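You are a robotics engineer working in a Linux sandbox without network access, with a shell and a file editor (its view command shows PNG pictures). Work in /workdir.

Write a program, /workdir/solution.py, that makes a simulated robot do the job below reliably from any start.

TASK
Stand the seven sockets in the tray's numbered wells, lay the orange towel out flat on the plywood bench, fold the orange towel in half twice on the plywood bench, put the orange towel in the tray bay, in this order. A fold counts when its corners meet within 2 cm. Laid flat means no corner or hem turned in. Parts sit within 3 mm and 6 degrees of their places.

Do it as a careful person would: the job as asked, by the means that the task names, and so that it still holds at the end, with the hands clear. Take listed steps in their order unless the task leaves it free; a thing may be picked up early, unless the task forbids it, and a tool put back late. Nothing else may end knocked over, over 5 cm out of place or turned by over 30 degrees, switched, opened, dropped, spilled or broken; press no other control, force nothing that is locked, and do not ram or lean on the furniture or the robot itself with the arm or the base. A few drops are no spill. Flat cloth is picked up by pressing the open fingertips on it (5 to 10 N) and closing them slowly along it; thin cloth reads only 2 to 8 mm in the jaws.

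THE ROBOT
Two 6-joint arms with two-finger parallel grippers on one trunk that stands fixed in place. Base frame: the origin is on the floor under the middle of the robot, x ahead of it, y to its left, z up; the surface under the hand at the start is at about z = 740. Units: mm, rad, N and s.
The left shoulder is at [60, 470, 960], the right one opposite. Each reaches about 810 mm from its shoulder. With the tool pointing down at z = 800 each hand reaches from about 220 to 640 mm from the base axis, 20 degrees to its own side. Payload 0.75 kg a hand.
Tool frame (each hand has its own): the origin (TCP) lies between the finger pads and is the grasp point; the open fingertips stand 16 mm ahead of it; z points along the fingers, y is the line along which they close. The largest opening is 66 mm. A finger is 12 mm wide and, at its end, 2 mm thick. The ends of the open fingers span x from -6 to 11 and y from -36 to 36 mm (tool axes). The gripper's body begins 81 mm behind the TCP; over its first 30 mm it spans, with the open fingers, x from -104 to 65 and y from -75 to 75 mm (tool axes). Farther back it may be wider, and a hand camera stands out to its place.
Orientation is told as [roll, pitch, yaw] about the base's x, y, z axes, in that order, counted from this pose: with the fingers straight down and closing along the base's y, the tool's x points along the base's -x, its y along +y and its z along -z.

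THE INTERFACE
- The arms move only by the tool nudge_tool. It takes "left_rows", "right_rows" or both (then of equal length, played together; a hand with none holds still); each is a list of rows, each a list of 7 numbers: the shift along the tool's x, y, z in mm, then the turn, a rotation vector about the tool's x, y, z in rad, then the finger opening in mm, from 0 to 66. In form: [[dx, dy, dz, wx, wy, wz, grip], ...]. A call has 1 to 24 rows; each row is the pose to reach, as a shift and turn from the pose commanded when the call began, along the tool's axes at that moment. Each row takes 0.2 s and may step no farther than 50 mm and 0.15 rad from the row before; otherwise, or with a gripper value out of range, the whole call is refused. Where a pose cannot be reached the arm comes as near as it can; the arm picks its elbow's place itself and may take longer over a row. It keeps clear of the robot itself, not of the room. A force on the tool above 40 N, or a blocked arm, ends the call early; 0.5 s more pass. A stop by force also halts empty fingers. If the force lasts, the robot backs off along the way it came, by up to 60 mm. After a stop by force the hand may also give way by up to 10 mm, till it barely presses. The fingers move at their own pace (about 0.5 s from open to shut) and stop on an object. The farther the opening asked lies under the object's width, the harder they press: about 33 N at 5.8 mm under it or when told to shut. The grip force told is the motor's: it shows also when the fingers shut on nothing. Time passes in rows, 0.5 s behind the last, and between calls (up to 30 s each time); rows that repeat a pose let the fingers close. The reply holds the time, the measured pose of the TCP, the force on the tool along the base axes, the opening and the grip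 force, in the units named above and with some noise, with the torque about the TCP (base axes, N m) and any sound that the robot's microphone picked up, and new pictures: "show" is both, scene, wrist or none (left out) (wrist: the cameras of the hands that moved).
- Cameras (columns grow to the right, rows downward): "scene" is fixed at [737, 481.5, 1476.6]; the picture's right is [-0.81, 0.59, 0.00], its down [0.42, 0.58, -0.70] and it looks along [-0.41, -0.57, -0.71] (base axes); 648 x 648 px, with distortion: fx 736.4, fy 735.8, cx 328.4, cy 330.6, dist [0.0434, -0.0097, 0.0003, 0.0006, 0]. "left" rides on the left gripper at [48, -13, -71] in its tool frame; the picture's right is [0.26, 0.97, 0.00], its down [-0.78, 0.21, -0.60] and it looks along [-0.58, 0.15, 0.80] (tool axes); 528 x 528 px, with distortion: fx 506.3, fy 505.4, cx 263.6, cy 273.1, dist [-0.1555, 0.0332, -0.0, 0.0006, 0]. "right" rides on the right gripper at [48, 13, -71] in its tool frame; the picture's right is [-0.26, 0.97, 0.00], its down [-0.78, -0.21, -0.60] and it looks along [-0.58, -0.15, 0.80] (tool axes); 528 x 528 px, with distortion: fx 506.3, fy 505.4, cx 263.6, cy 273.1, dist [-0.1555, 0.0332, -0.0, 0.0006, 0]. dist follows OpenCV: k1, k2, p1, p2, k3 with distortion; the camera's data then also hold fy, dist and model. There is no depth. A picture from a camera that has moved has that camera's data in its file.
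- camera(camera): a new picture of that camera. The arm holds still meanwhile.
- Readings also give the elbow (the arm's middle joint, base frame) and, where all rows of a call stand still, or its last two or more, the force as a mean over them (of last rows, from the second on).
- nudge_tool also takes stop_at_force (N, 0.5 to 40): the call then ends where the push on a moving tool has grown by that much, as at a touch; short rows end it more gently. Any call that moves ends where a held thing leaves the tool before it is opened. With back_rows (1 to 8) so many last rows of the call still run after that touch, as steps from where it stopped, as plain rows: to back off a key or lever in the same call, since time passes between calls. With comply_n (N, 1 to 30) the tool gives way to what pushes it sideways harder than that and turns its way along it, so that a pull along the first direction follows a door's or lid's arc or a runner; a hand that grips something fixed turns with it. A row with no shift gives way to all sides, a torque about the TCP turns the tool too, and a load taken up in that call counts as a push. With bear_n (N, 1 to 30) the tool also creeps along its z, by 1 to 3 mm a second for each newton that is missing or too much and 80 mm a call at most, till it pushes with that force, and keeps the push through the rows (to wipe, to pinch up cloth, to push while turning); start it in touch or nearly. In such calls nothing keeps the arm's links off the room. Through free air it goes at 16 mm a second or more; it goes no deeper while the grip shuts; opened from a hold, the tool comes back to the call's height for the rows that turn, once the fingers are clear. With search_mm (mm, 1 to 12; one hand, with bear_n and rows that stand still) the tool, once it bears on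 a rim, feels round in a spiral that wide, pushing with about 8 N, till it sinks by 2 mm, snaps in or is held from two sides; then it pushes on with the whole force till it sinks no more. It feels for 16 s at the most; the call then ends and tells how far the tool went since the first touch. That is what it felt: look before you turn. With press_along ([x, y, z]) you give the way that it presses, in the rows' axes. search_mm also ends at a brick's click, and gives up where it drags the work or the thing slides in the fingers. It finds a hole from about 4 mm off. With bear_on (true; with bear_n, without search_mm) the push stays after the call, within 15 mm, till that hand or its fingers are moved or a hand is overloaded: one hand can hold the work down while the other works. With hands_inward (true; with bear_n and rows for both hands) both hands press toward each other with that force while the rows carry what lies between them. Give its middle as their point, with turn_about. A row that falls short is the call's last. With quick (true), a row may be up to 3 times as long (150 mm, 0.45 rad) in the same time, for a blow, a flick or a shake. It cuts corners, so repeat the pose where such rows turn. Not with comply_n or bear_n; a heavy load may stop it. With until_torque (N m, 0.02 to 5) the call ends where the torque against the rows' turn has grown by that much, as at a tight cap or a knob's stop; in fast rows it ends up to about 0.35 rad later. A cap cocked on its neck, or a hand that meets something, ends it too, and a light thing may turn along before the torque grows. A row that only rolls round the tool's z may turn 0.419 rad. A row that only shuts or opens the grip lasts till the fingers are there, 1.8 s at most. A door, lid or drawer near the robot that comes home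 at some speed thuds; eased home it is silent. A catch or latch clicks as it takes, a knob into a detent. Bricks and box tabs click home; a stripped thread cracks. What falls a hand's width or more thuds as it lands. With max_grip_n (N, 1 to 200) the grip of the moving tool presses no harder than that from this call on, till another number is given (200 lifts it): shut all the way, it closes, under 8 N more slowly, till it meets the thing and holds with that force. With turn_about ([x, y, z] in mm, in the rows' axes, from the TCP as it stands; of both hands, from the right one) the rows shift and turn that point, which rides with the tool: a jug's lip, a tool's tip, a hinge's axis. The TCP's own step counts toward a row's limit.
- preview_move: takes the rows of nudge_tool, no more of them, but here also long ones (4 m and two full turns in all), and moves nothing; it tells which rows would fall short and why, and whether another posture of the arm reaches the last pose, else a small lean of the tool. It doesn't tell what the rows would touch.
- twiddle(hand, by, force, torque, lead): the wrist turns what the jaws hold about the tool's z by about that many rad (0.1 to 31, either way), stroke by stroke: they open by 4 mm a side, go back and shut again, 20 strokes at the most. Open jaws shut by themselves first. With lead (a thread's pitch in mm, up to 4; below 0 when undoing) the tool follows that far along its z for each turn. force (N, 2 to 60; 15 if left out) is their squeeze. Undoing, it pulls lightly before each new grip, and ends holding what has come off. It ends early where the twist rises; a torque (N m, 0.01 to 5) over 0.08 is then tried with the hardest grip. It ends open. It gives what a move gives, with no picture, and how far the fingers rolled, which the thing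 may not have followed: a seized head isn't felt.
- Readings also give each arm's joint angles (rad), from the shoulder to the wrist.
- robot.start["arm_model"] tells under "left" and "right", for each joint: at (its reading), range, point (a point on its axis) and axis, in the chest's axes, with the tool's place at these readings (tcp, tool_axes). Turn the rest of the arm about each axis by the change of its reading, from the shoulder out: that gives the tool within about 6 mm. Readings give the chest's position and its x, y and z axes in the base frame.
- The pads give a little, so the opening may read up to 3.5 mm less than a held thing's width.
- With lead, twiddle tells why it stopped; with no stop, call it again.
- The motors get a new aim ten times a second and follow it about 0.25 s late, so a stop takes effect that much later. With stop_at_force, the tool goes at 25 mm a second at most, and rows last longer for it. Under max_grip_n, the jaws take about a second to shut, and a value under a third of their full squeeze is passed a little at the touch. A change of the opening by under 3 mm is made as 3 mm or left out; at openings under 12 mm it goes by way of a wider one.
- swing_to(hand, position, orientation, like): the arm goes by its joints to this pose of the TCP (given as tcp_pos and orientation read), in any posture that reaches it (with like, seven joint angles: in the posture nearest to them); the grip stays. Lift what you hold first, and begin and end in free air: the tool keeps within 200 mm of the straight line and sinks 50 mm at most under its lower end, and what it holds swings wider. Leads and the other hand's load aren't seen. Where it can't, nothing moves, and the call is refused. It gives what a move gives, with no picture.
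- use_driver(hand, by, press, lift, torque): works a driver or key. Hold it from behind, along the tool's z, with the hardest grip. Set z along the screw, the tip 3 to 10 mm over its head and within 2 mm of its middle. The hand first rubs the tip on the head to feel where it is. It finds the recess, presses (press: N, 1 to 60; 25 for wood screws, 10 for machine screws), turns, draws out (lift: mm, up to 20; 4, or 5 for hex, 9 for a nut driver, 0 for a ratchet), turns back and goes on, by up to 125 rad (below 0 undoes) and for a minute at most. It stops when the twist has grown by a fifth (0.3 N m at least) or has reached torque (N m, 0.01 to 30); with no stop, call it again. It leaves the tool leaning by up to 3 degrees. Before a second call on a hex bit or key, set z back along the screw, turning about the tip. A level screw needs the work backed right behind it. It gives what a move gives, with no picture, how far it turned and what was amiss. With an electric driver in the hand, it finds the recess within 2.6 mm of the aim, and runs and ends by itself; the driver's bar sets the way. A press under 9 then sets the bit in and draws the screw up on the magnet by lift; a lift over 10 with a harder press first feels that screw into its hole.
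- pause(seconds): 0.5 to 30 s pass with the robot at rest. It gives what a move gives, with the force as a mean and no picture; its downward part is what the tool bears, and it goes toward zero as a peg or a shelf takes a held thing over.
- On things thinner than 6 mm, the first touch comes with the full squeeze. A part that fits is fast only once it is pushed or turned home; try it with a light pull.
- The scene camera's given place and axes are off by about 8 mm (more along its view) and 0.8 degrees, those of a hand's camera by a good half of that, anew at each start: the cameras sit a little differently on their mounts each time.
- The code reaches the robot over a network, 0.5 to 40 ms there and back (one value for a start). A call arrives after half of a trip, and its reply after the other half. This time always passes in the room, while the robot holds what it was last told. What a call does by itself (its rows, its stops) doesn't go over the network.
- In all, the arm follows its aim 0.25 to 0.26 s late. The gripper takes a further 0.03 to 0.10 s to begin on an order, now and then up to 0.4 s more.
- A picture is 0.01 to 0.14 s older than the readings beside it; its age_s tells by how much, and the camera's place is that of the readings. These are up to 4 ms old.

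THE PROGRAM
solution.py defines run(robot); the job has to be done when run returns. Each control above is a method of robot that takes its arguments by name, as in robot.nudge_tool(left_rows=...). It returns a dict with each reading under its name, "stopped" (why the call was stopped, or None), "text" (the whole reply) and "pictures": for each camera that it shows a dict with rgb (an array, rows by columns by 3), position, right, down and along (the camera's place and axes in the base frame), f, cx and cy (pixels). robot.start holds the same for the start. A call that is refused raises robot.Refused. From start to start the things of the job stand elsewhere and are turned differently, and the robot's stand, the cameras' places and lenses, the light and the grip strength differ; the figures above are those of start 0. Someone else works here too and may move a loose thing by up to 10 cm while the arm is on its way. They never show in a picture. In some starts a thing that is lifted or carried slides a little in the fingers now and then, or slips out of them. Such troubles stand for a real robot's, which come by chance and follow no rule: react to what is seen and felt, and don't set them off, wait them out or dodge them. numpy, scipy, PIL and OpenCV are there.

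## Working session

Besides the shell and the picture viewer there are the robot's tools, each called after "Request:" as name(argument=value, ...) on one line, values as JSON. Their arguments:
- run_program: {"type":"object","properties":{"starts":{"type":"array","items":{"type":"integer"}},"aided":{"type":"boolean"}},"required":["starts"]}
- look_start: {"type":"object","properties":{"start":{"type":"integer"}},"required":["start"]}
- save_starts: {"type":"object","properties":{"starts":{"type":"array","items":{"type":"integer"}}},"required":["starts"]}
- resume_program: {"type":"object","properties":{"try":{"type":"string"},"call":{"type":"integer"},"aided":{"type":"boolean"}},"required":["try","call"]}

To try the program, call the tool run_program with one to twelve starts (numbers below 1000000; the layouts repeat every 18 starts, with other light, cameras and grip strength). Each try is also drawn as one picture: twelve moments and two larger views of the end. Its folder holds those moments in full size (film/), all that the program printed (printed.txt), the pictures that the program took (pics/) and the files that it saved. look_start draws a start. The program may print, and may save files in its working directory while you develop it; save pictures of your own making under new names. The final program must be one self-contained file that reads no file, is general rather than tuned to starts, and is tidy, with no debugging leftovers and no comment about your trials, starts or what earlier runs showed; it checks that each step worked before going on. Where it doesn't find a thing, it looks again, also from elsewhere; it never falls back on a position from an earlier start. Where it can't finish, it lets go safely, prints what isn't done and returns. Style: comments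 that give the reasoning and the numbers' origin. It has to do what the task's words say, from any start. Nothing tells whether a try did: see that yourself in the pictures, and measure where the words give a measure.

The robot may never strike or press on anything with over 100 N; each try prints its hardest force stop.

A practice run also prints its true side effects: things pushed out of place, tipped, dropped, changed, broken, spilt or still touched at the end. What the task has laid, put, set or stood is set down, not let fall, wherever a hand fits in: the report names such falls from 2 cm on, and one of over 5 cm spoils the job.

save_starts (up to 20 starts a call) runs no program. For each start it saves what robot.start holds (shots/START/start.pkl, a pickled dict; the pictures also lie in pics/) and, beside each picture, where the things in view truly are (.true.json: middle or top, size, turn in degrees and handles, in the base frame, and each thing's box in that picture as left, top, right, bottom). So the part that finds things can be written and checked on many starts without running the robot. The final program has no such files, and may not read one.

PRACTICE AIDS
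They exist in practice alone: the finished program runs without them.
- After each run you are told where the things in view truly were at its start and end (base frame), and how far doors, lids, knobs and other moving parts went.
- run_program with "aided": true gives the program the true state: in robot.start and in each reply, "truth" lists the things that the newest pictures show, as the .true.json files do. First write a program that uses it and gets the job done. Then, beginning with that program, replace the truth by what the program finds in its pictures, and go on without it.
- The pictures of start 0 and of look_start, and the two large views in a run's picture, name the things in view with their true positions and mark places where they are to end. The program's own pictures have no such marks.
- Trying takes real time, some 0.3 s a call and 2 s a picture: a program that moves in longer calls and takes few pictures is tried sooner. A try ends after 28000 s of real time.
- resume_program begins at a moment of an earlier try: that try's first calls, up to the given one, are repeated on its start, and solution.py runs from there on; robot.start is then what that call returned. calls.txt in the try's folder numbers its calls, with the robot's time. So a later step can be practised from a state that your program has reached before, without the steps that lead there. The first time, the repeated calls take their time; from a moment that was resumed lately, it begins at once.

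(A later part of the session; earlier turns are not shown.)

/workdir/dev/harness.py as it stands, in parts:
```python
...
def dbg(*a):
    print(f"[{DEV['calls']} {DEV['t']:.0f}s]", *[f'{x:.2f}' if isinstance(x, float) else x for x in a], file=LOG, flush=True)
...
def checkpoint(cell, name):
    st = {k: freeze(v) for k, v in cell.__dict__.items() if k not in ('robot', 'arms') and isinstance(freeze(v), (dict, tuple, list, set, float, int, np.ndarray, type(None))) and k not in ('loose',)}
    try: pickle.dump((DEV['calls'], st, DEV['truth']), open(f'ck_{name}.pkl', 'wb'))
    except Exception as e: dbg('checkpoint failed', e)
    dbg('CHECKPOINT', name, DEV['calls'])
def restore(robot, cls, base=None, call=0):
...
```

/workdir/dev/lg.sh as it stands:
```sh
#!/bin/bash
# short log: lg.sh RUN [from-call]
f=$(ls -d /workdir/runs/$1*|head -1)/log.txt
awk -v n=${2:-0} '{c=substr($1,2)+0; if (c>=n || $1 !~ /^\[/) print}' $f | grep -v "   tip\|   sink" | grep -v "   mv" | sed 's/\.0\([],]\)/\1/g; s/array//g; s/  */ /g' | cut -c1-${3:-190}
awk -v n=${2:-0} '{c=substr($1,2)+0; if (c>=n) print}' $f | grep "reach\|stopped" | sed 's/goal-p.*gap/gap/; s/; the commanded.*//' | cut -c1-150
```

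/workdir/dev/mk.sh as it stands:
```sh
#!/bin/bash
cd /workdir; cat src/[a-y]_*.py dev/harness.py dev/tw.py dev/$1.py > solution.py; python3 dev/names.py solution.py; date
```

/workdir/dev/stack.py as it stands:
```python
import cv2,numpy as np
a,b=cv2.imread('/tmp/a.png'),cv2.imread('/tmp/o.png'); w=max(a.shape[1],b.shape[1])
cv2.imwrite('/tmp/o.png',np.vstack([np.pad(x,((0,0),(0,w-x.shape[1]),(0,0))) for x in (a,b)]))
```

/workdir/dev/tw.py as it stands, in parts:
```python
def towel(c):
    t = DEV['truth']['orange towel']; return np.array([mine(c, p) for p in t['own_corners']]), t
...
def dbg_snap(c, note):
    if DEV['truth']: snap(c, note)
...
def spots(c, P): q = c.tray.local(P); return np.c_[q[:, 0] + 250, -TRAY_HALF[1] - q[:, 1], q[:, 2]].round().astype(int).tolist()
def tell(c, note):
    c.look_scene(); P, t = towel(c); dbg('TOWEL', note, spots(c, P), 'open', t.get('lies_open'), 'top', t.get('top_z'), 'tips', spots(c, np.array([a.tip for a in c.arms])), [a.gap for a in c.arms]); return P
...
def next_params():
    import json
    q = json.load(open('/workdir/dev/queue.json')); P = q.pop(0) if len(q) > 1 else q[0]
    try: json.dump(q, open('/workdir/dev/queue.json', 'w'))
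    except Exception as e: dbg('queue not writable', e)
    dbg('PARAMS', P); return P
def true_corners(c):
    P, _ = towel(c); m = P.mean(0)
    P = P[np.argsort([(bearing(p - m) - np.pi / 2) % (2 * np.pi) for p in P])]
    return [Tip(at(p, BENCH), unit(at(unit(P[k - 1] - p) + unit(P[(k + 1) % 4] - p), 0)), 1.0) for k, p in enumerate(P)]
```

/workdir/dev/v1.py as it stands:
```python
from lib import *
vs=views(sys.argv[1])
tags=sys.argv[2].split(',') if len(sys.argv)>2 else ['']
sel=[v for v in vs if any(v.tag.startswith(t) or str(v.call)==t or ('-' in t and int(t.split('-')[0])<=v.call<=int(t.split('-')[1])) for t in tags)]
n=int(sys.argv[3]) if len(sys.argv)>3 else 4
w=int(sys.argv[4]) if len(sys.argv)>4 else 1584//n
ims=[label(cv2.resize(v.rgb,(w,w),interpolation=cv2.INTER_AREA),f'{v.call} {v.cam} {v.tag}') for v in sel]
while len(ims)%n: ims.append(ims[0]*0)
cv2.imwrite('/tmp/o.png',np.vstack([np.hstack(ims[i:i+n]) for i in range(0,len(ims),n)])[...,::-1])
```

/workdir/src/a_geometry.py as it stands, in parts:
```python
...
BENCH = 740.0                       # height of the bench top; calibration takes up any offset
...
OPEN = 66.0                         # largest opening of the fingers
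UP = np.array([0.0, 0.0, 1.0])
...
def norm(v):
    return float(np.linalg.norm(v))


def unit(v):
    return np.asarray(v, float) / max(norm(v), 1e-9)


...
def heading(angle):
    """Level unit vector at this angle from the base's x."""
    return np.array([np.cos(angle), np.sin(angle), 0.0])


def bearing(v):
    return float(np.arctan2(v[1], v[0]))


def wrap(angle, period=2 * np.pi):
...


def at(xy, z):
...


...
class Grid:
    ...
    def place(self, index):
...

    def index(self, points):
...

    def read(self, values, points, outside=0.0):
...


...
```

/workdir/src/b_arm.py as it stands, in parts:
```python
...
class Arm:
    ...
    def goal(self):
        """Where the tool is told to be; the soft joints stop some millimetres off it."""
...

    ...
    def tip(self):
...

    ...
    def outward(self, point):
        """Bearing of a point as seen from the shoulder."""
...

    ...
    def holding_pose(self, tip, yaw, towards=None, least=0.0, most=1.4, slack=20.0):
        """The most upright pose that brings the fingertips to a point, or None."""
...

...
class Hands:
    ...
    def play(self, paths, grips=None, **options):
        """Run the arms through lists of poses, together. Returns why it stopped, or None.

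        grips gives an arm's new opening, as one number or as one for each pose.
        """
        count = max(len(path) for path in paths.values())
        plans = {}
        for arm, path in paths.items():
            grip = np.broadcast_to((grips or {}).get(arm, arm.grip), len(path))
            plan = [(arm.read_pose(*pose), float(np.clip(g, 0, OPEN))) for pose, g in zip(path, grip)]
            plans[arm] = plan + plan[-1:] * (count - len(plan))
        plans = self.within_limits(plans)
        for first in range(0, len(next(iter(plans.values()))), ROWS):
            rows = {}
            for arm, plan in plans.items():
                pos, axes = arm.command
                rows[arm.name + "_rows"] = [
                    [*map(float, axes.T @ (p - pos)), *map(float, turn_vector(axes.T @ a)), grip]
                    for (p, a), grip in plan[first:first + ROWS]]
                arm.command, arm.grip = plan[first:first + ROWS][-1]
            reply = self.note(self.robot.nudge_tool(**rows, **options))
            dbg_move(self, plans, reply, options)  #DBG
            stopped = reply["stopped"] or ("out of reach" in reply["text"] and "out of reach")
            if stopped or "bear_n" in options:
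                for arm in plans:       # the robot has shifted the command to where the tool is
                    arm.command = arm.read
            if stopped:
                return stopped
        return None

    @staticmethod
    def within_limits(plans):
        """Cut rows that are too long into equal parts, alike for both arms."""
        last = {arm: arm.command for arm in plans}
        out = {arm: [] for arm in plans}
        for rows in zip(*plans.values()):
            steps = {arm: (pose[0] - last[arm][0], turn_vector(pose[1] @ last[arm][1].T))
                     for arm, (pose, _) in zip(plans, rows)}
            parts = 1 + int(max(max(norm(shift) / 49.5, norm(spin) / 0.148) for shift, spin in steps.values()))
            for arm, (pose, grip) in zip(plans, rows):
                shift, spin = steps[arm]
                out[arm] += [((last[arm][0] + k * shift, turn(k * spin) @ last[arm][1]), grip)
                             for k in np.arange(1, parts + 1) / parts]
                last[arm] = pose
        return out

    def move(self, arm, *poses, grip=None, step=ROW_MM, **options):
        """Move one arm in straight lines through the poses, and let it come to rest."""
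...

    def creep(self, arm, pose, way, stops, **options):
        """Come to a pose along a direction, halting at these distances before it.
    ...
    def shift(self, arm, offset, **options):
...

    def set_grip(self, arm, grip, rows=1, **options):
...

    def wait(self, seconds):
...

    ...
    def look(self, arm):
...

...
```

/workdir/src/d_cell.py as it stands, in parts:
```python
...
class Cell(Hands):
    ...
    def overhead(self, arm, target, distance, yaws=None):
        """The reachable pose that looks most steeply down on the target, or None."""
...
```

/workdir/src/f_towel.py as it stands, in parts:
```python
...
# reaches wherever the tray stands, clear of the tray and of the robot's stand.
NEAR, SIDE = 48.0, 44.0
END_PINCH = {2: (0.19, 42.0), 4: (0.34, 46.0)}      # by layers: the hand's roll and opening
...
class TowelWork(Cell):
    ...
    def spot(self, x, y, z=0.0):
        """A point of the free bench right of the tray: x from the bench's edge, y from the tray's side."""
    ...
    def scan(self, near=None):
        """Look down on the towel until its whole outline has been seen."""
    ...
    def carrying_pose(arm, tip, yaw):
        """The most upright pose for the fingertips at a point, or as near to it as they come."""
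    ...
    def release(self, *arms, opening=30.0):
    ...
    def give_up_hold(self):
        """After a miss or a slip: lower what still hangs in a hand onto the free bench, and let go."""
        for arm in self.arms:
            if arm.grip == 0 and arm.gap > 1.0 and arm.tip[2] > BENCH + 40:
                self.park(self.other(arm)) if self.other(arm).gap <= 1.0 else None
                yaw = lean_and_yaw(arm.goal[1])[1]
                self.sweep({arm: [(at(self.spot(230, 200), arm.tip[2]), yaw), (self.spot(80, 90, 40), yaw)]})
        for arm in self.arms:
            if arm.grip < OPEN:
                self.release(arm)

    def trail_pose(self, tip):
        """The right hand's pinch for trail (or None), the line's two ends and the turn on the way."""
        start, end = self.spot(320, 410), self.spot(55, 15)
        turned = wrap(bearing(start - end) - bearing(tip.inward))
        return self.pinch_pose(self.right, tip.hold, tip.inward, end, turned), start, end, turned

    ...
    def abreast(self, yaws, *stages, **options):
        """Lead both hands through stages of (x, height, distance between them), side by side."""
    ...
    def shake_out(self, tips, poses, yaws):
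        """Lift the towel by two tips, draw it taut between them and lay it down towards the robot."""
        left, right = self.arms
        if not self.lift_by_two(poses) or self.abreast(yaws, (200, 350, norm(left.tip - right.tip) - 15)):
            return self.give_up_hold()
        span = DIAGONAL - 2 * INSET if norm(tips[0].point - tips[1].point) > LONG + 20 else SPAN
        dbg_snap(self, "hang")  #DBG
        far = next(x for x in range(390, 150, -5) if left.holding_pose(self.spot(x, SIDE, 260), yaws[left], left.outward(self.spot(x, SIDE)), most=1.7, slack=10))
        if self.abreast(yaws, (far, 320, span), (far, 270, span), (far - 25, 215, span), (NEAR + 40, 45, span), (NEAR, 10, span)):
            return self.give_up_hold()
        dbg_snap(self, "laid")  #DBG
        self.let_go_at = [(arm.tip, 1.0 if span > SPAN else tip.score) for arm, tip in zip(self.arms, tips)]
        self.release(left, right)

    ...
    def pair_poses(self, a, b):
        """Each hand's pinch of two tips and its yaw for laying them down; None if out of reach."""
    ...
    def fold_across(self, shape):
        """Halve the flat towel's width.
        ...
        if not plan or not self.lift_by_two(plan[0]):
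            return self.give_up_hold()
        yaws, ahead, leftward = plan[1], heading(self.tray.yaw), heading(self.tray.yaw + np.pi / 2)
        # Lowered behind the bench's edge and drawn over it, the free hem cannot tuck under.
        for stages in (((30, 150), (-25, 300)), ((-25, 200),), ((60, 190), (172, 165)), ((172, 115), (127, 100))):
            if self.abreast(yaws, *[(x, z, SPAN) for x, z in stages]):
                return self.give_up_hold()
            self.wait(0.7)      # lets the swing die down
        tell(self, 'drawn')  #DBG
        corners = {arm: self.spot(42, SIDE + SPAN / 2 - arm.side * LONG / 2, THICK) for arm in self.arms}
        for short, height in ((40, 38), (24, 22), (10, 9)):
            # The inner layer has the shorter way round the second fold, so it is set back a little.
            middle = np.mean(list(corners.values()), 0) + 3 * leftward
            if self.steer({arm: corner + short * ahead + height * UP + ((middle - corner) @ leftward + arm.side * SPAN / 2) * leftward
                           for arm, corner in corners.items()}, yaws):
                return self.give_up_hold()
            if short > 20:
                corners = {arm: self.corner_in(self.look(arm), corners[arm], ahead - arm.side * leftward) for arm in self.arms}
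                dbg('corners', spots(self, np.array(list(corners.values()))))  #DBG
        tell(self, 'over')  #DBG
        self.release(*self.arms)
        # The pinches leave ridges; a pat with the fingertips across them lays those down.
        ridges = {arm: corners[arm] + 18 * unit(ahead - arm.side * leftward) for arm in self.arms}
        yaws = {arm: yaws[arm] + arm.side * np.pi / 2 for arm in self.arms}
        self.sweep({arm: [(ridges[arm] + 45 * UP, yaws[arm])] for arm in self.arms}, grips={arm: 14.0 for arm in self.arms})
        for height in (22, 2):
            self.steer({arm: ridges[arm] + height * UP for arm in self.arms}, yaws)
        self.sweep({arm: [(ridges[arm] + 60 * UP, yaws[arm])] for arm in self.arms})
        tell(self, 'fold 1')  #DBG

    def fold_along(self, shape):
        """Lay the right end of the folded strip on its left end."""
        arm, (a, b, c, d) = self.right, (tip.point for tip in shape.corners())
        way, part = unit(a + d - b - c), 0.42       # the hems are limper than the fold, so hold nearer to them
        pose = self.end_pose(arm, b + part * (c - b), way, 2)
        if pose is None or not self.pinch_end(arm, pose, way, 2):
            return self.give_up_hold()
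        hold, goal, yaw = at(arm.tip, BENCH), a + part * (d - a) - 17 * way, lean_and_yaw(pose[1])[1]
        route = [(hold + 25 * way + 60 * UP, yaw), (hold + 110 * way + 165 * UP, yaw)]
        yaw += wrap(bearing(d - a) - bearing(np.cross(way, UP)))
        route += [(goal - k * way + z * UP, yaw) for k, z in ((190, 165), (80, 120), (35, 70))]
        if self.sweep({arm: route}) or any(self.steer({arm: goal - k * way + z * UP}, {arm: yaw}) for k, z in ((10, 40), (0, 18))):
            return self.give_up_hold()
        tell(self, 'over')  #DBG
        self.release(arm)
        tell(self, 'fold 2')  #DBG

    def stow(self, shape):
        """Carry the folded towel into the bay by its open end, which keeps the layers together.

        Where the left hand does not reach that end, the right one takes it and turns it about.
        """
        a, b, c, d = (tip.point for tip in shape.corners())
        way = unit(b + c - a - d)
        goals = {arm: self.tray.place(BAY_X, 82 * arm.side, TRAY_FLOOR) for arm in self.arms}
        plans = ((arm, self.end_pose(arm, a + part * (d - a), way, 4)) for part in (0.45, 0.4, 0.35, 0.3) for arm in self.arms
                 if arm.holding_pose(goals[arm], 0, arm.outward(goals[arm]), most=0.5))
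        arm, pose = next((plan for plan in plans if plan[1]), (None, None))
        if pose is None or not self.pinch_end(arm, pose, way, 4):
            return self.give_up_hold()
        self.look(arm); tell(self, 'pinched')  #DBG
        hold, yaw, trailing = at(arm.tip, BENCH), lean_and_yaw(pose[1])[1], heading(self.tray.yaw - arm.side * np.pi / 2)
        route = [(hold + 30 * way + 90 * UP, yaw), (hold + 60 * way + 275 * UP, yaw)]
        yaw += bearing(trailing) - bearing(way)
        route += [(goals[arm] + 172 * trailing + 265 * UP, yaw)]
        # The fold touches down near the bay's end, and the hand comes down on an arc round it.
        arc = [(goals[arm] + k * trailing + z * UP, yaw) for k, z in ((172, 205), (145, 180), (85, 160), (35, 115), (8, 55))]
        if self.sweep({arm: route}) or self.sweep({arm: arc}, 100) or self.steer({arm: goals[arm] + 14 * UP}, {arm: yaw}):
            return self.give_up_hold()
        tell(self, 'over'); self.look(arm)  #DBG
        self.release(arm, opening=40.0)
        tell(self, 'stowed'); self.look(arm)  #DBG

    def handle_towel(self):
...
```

View /tmp/o.png

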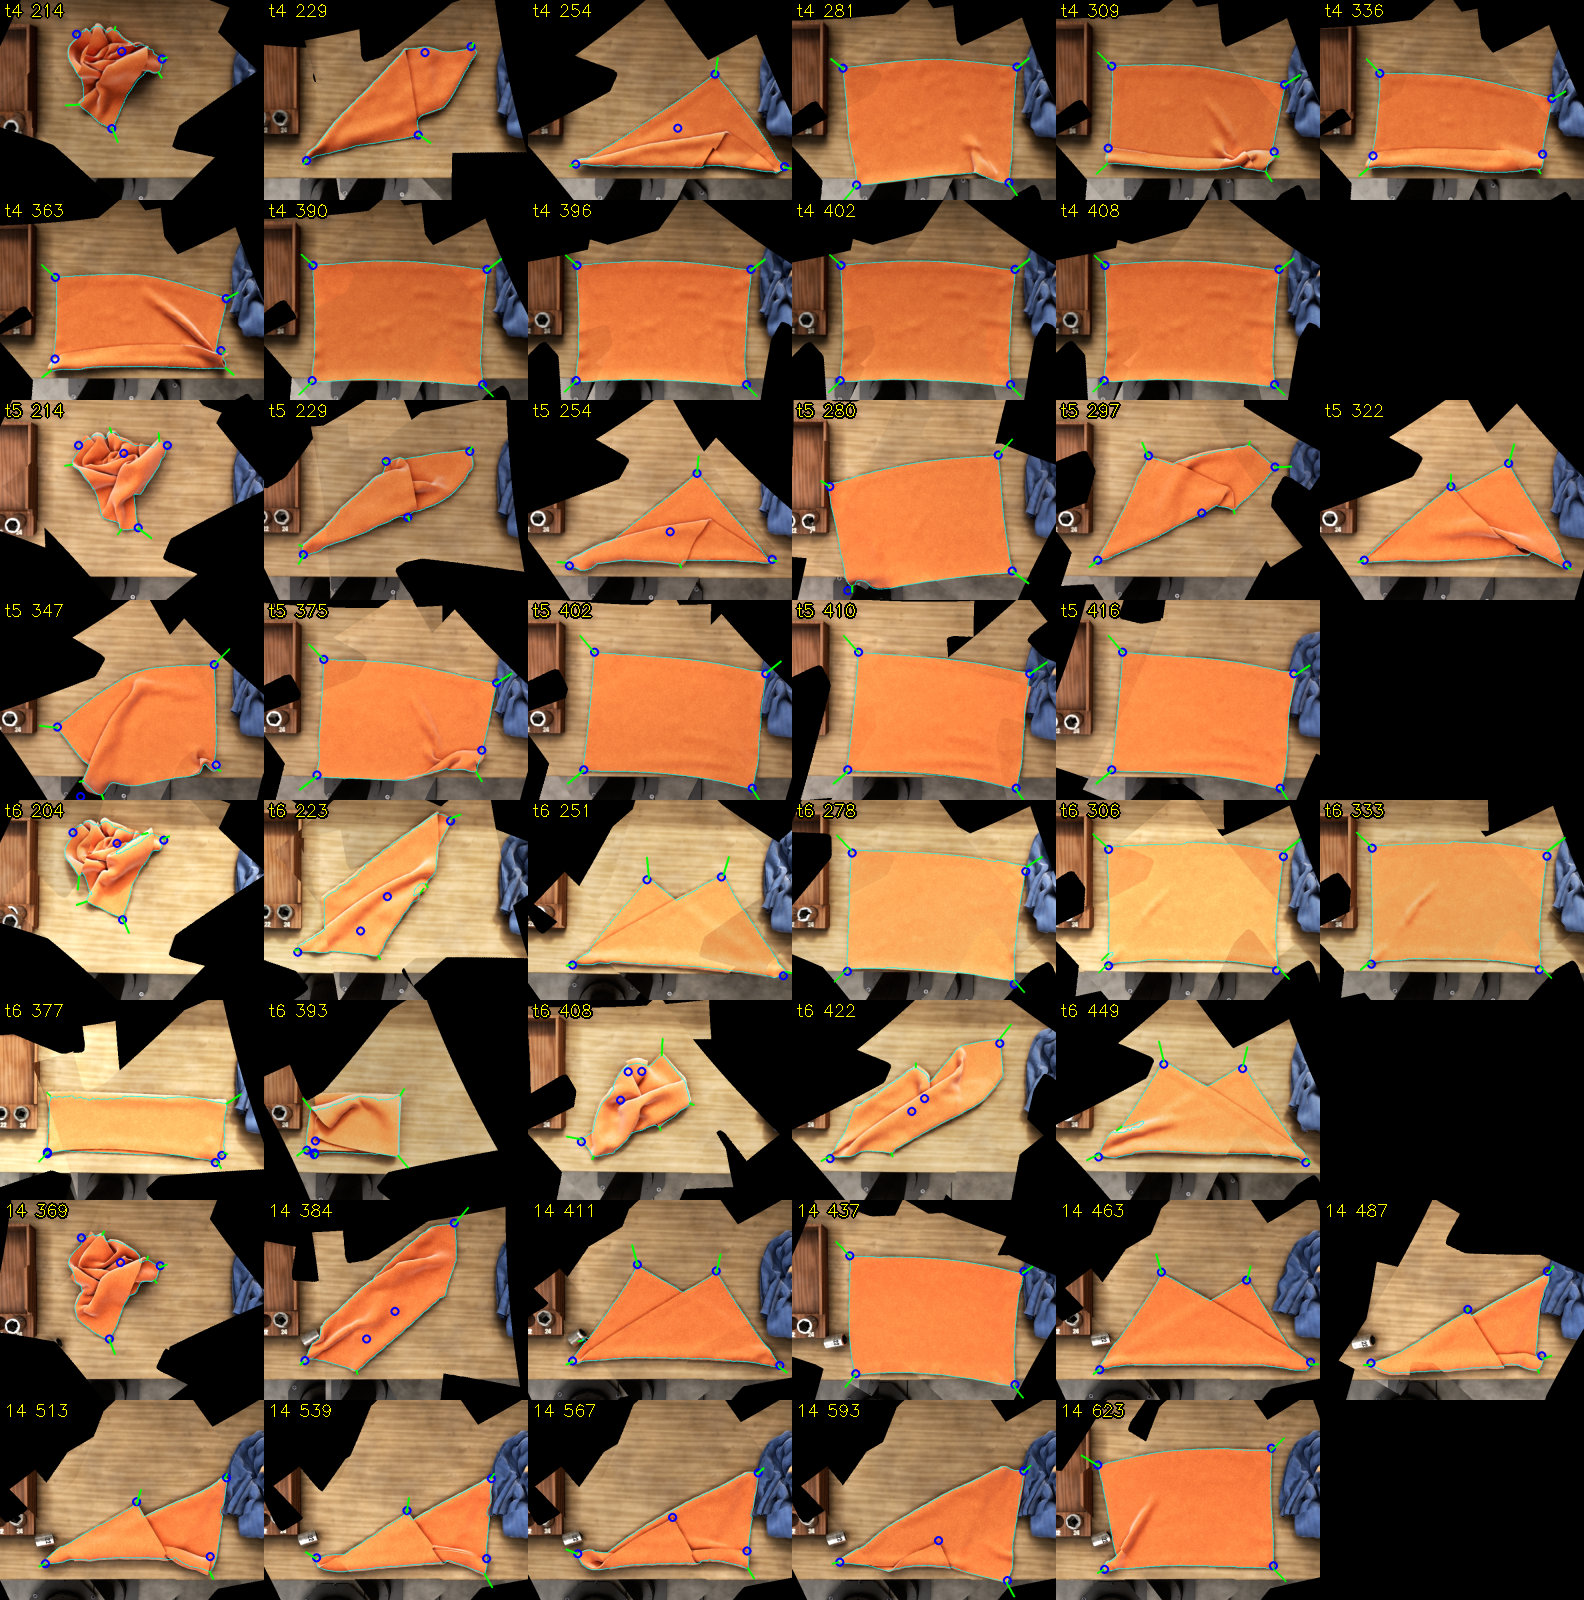

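```bash
cd /workdir/dev; ./lg.sh 036_start3 276 175 | awk '{c=substr($1,2)+0; if (c<=318 && $1 ~ /^\[[0-9]+$/) print}' | grep -v "mv \|SCAN"; ./lg.sh 036_start6 334 175 | awk '{c=substr($1,2)+0; if (c<=393 && $1 ~ /^\[[0-9]+$/) print}' | grep -v "mv \|SCAN"; python3 v1.py 036_start3 fold_across,314-318 7; cp /tmp/o.png /tmp/a.png; python3 v1.py 036_start6 fold_across,372-393 7; python3 stack.py
```

```text
[281 428s] pinch left miss [ 0.5 -0.1 0.8] tip [298.3 -85.1 740.4] lean 0.10 force [-0.1 0.6 5.6] GAP 5.40
[288 446s] pinch right miss [-0.4 -1.1 0.8] tip [ 298.7 -474.4 738.9] lean 0.00 force [ 0.3 0.7 -0.2] GAP 3.20
[298 461s] TOWEL drawn [[57, 452, 7], [121, 460, 103], [114, 36, 123], [78, 18, 3]] open 0.51 top 870.00 tips [[123, 49, 108], [126, 450, 97]] [5, 3.2]
[301 462s] corners [[73, 19, 4], [53, 451, 4]]
[304 464s] corners [[74, 19, 4], [53, 451, 4]]
[306 465s] TOWEL over [[57, 452, 7], [58, 445, 19], [78, 19, 30], [78, 18, 3]] open 0.50 top 773.00 tips [[86, 30, 12], [63, 433, 13]] [5.1, 3.2]
[313 480s] TOWEL fold 1 [[56, 452, 7], [53, 436, 11], [45, 34, 17], [77, 14, 3]] open 0.51 top 761.00 tips [[84, 27, 48], [61, 439, 59]] [14.2, 13.8]
[318 488s] fits 434.00 145.00 [-14.2 -3.5 5.9 16.5] 19.24 1.03
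[318 488s] STAGE 1 0 0
[340 584s] pinch left miss [-1.1 -1.2 0.3] tip [296.5 28.8 740.5] lean 0.00 force [-1.1 -1.6 7.1] GAP 3.50
[346 600s] pinch right miss [ 0.6 -0.4 -0.3] tip [ 293.7 -361.7 742.7] lean 0.00 force [-0.5 0.3 7.7] GAP 3.20
[356 614s] TOWEL drawn [[59, 462, 5], [106, 462, 102], [112, 34, 108], [63, 28, 3]] open 0.52 top 854.00 tips [[124, 46, 91], [124, 451, 95]] [3.4, 3.2]
[359 615s] corners [[64, 32, 4], [67, 464, 4]]
[362 617s] corners [[64, 31, 4], [67, 463, 4]]
[364 618s] TOWEL over [[59, 462, 6], [65, 456, 22], [66, 29, 31], [63, 28, 3]] open 0.50 top 776.00 tips [[78, 43, 15], [83, 446, 15]] [3.4, 3.2]
[371 628s] TOWEL fold 1 [[58, 463, 4], [40, 447, 3], [57, 27, 13], [61, 26, 3]] open 0.51 top 759.00 tips [[74, 39, 52], [73, 453, 58]] [13.4, 14.1]
[377 642s] fits 434.00 145.00 [-10. 1.3 7.2 -4.6] 12.18 0.99
[377 642s] STAGE 1 2 0
[383 653s] pressed [ 351. -367. 747.3] outer z 3.26 [ 0.4 -0.4 8.2]
[384 662s] pinch right miss [0.4 0. 0.4] tip [ 352.1 -353.6 747.3] lean 0.19 force [-1.8 -2.7 11.4] GAP 6.90
[388 668s] TOWEL over [[86, 43, 24], [69, 21, 38], [56, 32, 11], [59, 31, 3]] open 0.25 top 791.00 tips [[79, -319, 272], [120, 49, 19]] [65.7, 4.9]
[391 671s] TOWEL fold 2 [[89, 36, 19], [66, 15, 17], [55, 34, 11], [59, 34, 3]] open 0.27 top 790.00 tips [[79, -319, 272], [116, 50, 68]] [65.7, 29.5]
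[393 674s] fits 217.00 145.00 [ 13.3 4.7 8.4 -46. ] 13.58 0.94
[393 674s] STAGE 2 0 0
```

View /tmp/o.png

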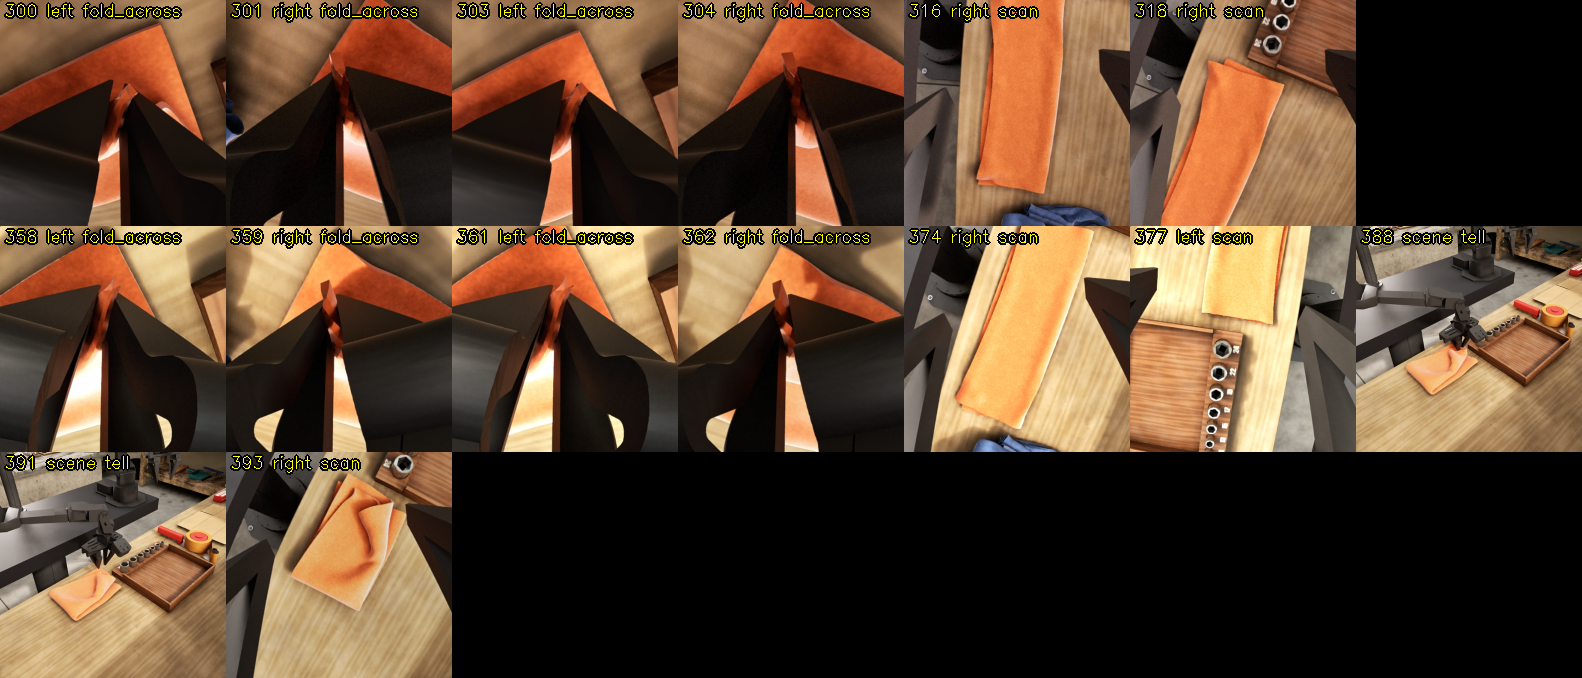

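```bash
cd /workdir; python3 - <<'E'
p='src/b_arm.py'; s=open(p).read()
s=s.replace("plans = self.within_limits(plans)","plans = self.within_limits(plans, 3 if options.get(\"quick\") else 1)")
s=s.replace("def within_limits(plans):","def within_limits(plans, pace):")
s=s.replace("norm(spin) / 0.148) for shift, spin in steps.values()))","norm(spin) / 0.148) for shift, spin in steps.values()) / pace)")
open(p,'w').write(s)
p='src/f_towel.py'; s=open(p).read()
a=s.index("        far = next(x for x in range(390"); b=s.index("        dbg_snap(self, \"laid\")")
s=s[:a]+'''        far = next(x for x in range(P['far'], 150, -5)
                   if left.holding_pose(self.spot(x, SIDE, 260), yaws[left], left.outward(self.spot(x, SIDE)), most=1.7, slack=10))
        # The left hand does not reach as far as the towel is wide, so the towel is swung forwards:
        # two rows are half its period, and it touches down at the top of the swing.
        swing = [(far - P['swing'] / 2, 305), (far, 305), (far, P['drop']), (far - 15, 205)]
        if (self.abreast(yaws, (far - P['swing'], 305, span)) or self.wait(1.0)
                or self.abreast(yaws, *[(x, z, span) for x, z in swing], speed=700, quick=True)):
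            return self.give_up_hold()
        tell(self, f'swung {far}')  #DBG
        if self.abreast(yaws, (NEAR + 40, 45, span), (NEAR, 10, span)):
            return self.give_up_hold()
'''+s[b:]
s=s.replace("NEAR, SIDE = 48.0, 44.0","NEAR, SIDE = 58.0, 44.0")
s=s.replace("self.abreast(yaws, (200, 350, norm(left.tip - right.tip) - 15))","self.abreast(yaws, (150, 350, norm(left.tip - right.tip) - 15))")

a=s.index("        # The pinches leave ridges"); b=s.index("    def fold_along")
s=s[:a]+'''        tell(self, 'released')  #DBG
        for arm in self.arms:
            self.align(arm, corners[arm], unit(ahead - arm.side * leftward), yaws[arm], 2)
        tell(self, 'fold 1')  #DBG

    def tug(self, arm, point, offset, yaw):
        """Slide the top layer by offset, with the fingertips pressed on it at a point."""
        pos, axes = self.carrying_pose(arm, point, yaw)
        self.move(arm, (at(pos, arm.goal[0][2]), axes), (pos + 35 * UP, axes), grip=12.0)
        self.creep(arm, (pos, axes), -UP, (18, 4))
        press = dict(bear_n=P['tug'], press_along=[float(k) for k in arm.command[1].T @ -UP])
        self.set_grip(arm, 12.0, 4, **press)
        end = arm.tip + offset
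        for _ in range(3):
            rest = at(end - arm.tip, 0)
            dbg('   rest', rest, arm.tip[2] - BENCH, arm.force)  #DBG
            if rest @ unit(offset) > 3:     # friction holds the soft joints some 5 mm behind their command
                self.shift(arm, rest + 5 * unit(rest), step=6, **press)
        self.shift(arm, 70 * UP, step=20)

    def align(self, arm, lower, inward, yaw, layers):
        """Draw the top layer's corner onto the lowest one."""
        for attempt in range(3):
            self.set_grip(arm, OPEN, 2)
            self.look(arm)
            lookout = self.overhead(arm, lower + 15 * inward, 220)
            if lookout and attempt == 0:
                self.move(arm, lookout, lookout); self.look(arm)
            C = towel(self)[0]; C = C[np.argsort(np.linalg.norm((C - lower)[:, :2], axis=1))[:layers]]
            C = C[np.argsort([DEV['layer'][int(np.linalg.norm(towel(self)[0] - c, axis=1).argmin())] for c in C])]
            top = C[-1]; offset = at(C[:-1].mean(0) - top, 0)
            dbg('ALIGN', arm.name, spots(self, C), 'offset', offset)
            if norm(offset) < 6 or attempt == 2:
                return
            self.tug(arm, at(top + 24 * inward, C[0][2] + 6 * layers - 3), offset, yaw)

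'''+s[b:]
s=s.replace("        tell(self, 'drawn')  #DBG\n","        C = tell(self, 'drawn'); DEV['layer'] = [int(z > BENCH + 50) for z in C[:, 2]]  #DBG\n")
s=s.replace("for short, height in ((40, 38), (24, 22), (10, 9)):","for short, height in ((55, 38), (38, 22), (P['dx'], 11)):").replace("if short > 20:","if height > 20:")
s=s.replace("""        self.release(arm)
        tell(self, 'fold 2')  #DBG
""","""        self.release(arm)
        tell(self, 'released')  #DBG
        DEV['layer'] = [3 - l if r else l for l, r in zip(DEV['layer'], DEV['right'])]
        inward = unit(unit(d - a) - way)
        self.align(arm, a, inward, arm.outward(a) + wrap(bearing(inward) - arm.outward(a), np.pi), 4)
        tell(self, 'fold 2')  #DBG
""")
s=s.replace("""        way, part = unit(a + d - b - c), 0.42 ""","""        DEV['right'] = [norm(q - b) < 100 for q in towel(self)[0]]  #DBG
        way, part = unit(a + d - b - c), 0.42 """)
s=s.replace("""        tell(self, 'stowed'); self.look(arm)  #DBG
""","""        C = tell(self, 'released')  #DBG
        inward = unit(trailing + arm.side * heading(self.tray.yaw))
        self.align(arm, C.mean(0), inward, yaw, 4)
        tell(self, 'stowed')  #DBG
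""")
open(p,'w').write(s)
import json
json.dump([dict(far=270,swing=130,drop=255,dx=26,tug=6)],open('dev/queue.json','w'))
E
cat > dev/t11.py <<'E'
def experiment(robot):
    global P; P = next_params()
    c = restore(robot, Job); c.random = np.random.default_rng(0); L, R = c.arms
    class S:
        def corners(self): return true_corners(c)
    tips = true_corners(c)[:2]; c.shake_out(tips, *c.pair_poses(*tips)); tell(c, 'flat')
    c.fold_across(S())
    s = c.scan(c.spot(130, 240)); checkpoint(c, 'fold1'); c.fold_along(s)
    s = c.scan(c.spot(130, 140)); checkpoint(c, 'fold2'); c.stow(s)
    s = c.scan(c.tray.place(25, 0, 0))
E
dev/mk.sh t11 | grep -v "UNDEFINED P " && python3 -c "import solution"
```

```text
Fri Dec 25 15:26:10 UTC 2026
```

```bash
cd /workdir && ls && cat dev/queue.json && cat dev/t11.py && wc -l src/*.py && python3 -c "import solution"
```

```text
__pycache__
dev
log.txt
pics
runs
shots
solution.py
src
src_bak_1430
start0
[{"far": 270, "swing": 130, "drop": 255, "dx": 26, "tug": 6}]def experiment(robot):
    global P; P = next_params()
    c = restore(robot, Job); c.random = np.random.default_rng(0); L, R = c.arms
    class S:
        def corners(self): return true_corners(c)
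    tips = true_corners(c)[:2]; c.shake_out(tips, *c.pair_poses(*tips)); tell(c, 'flat')
    c.fold_across(S())
    s = c.scan(c.spot(130, 240)); checkpoint(c, 'fold1'); c.fold_along(s)
    s = c.scan(c.spot(130, 140)); checkpoint(c, 'fold2'); c.stow(s)
    s = c.scan(c.tray.place(25, 0, 0))
  277 src/a_geometry.py
  250 src/b_arm.py
  189 src/c_tray.py
  130 src/d_cell.py
  386 src/e_sockets.py
  528 src/f_towel.py
 1760 total
```

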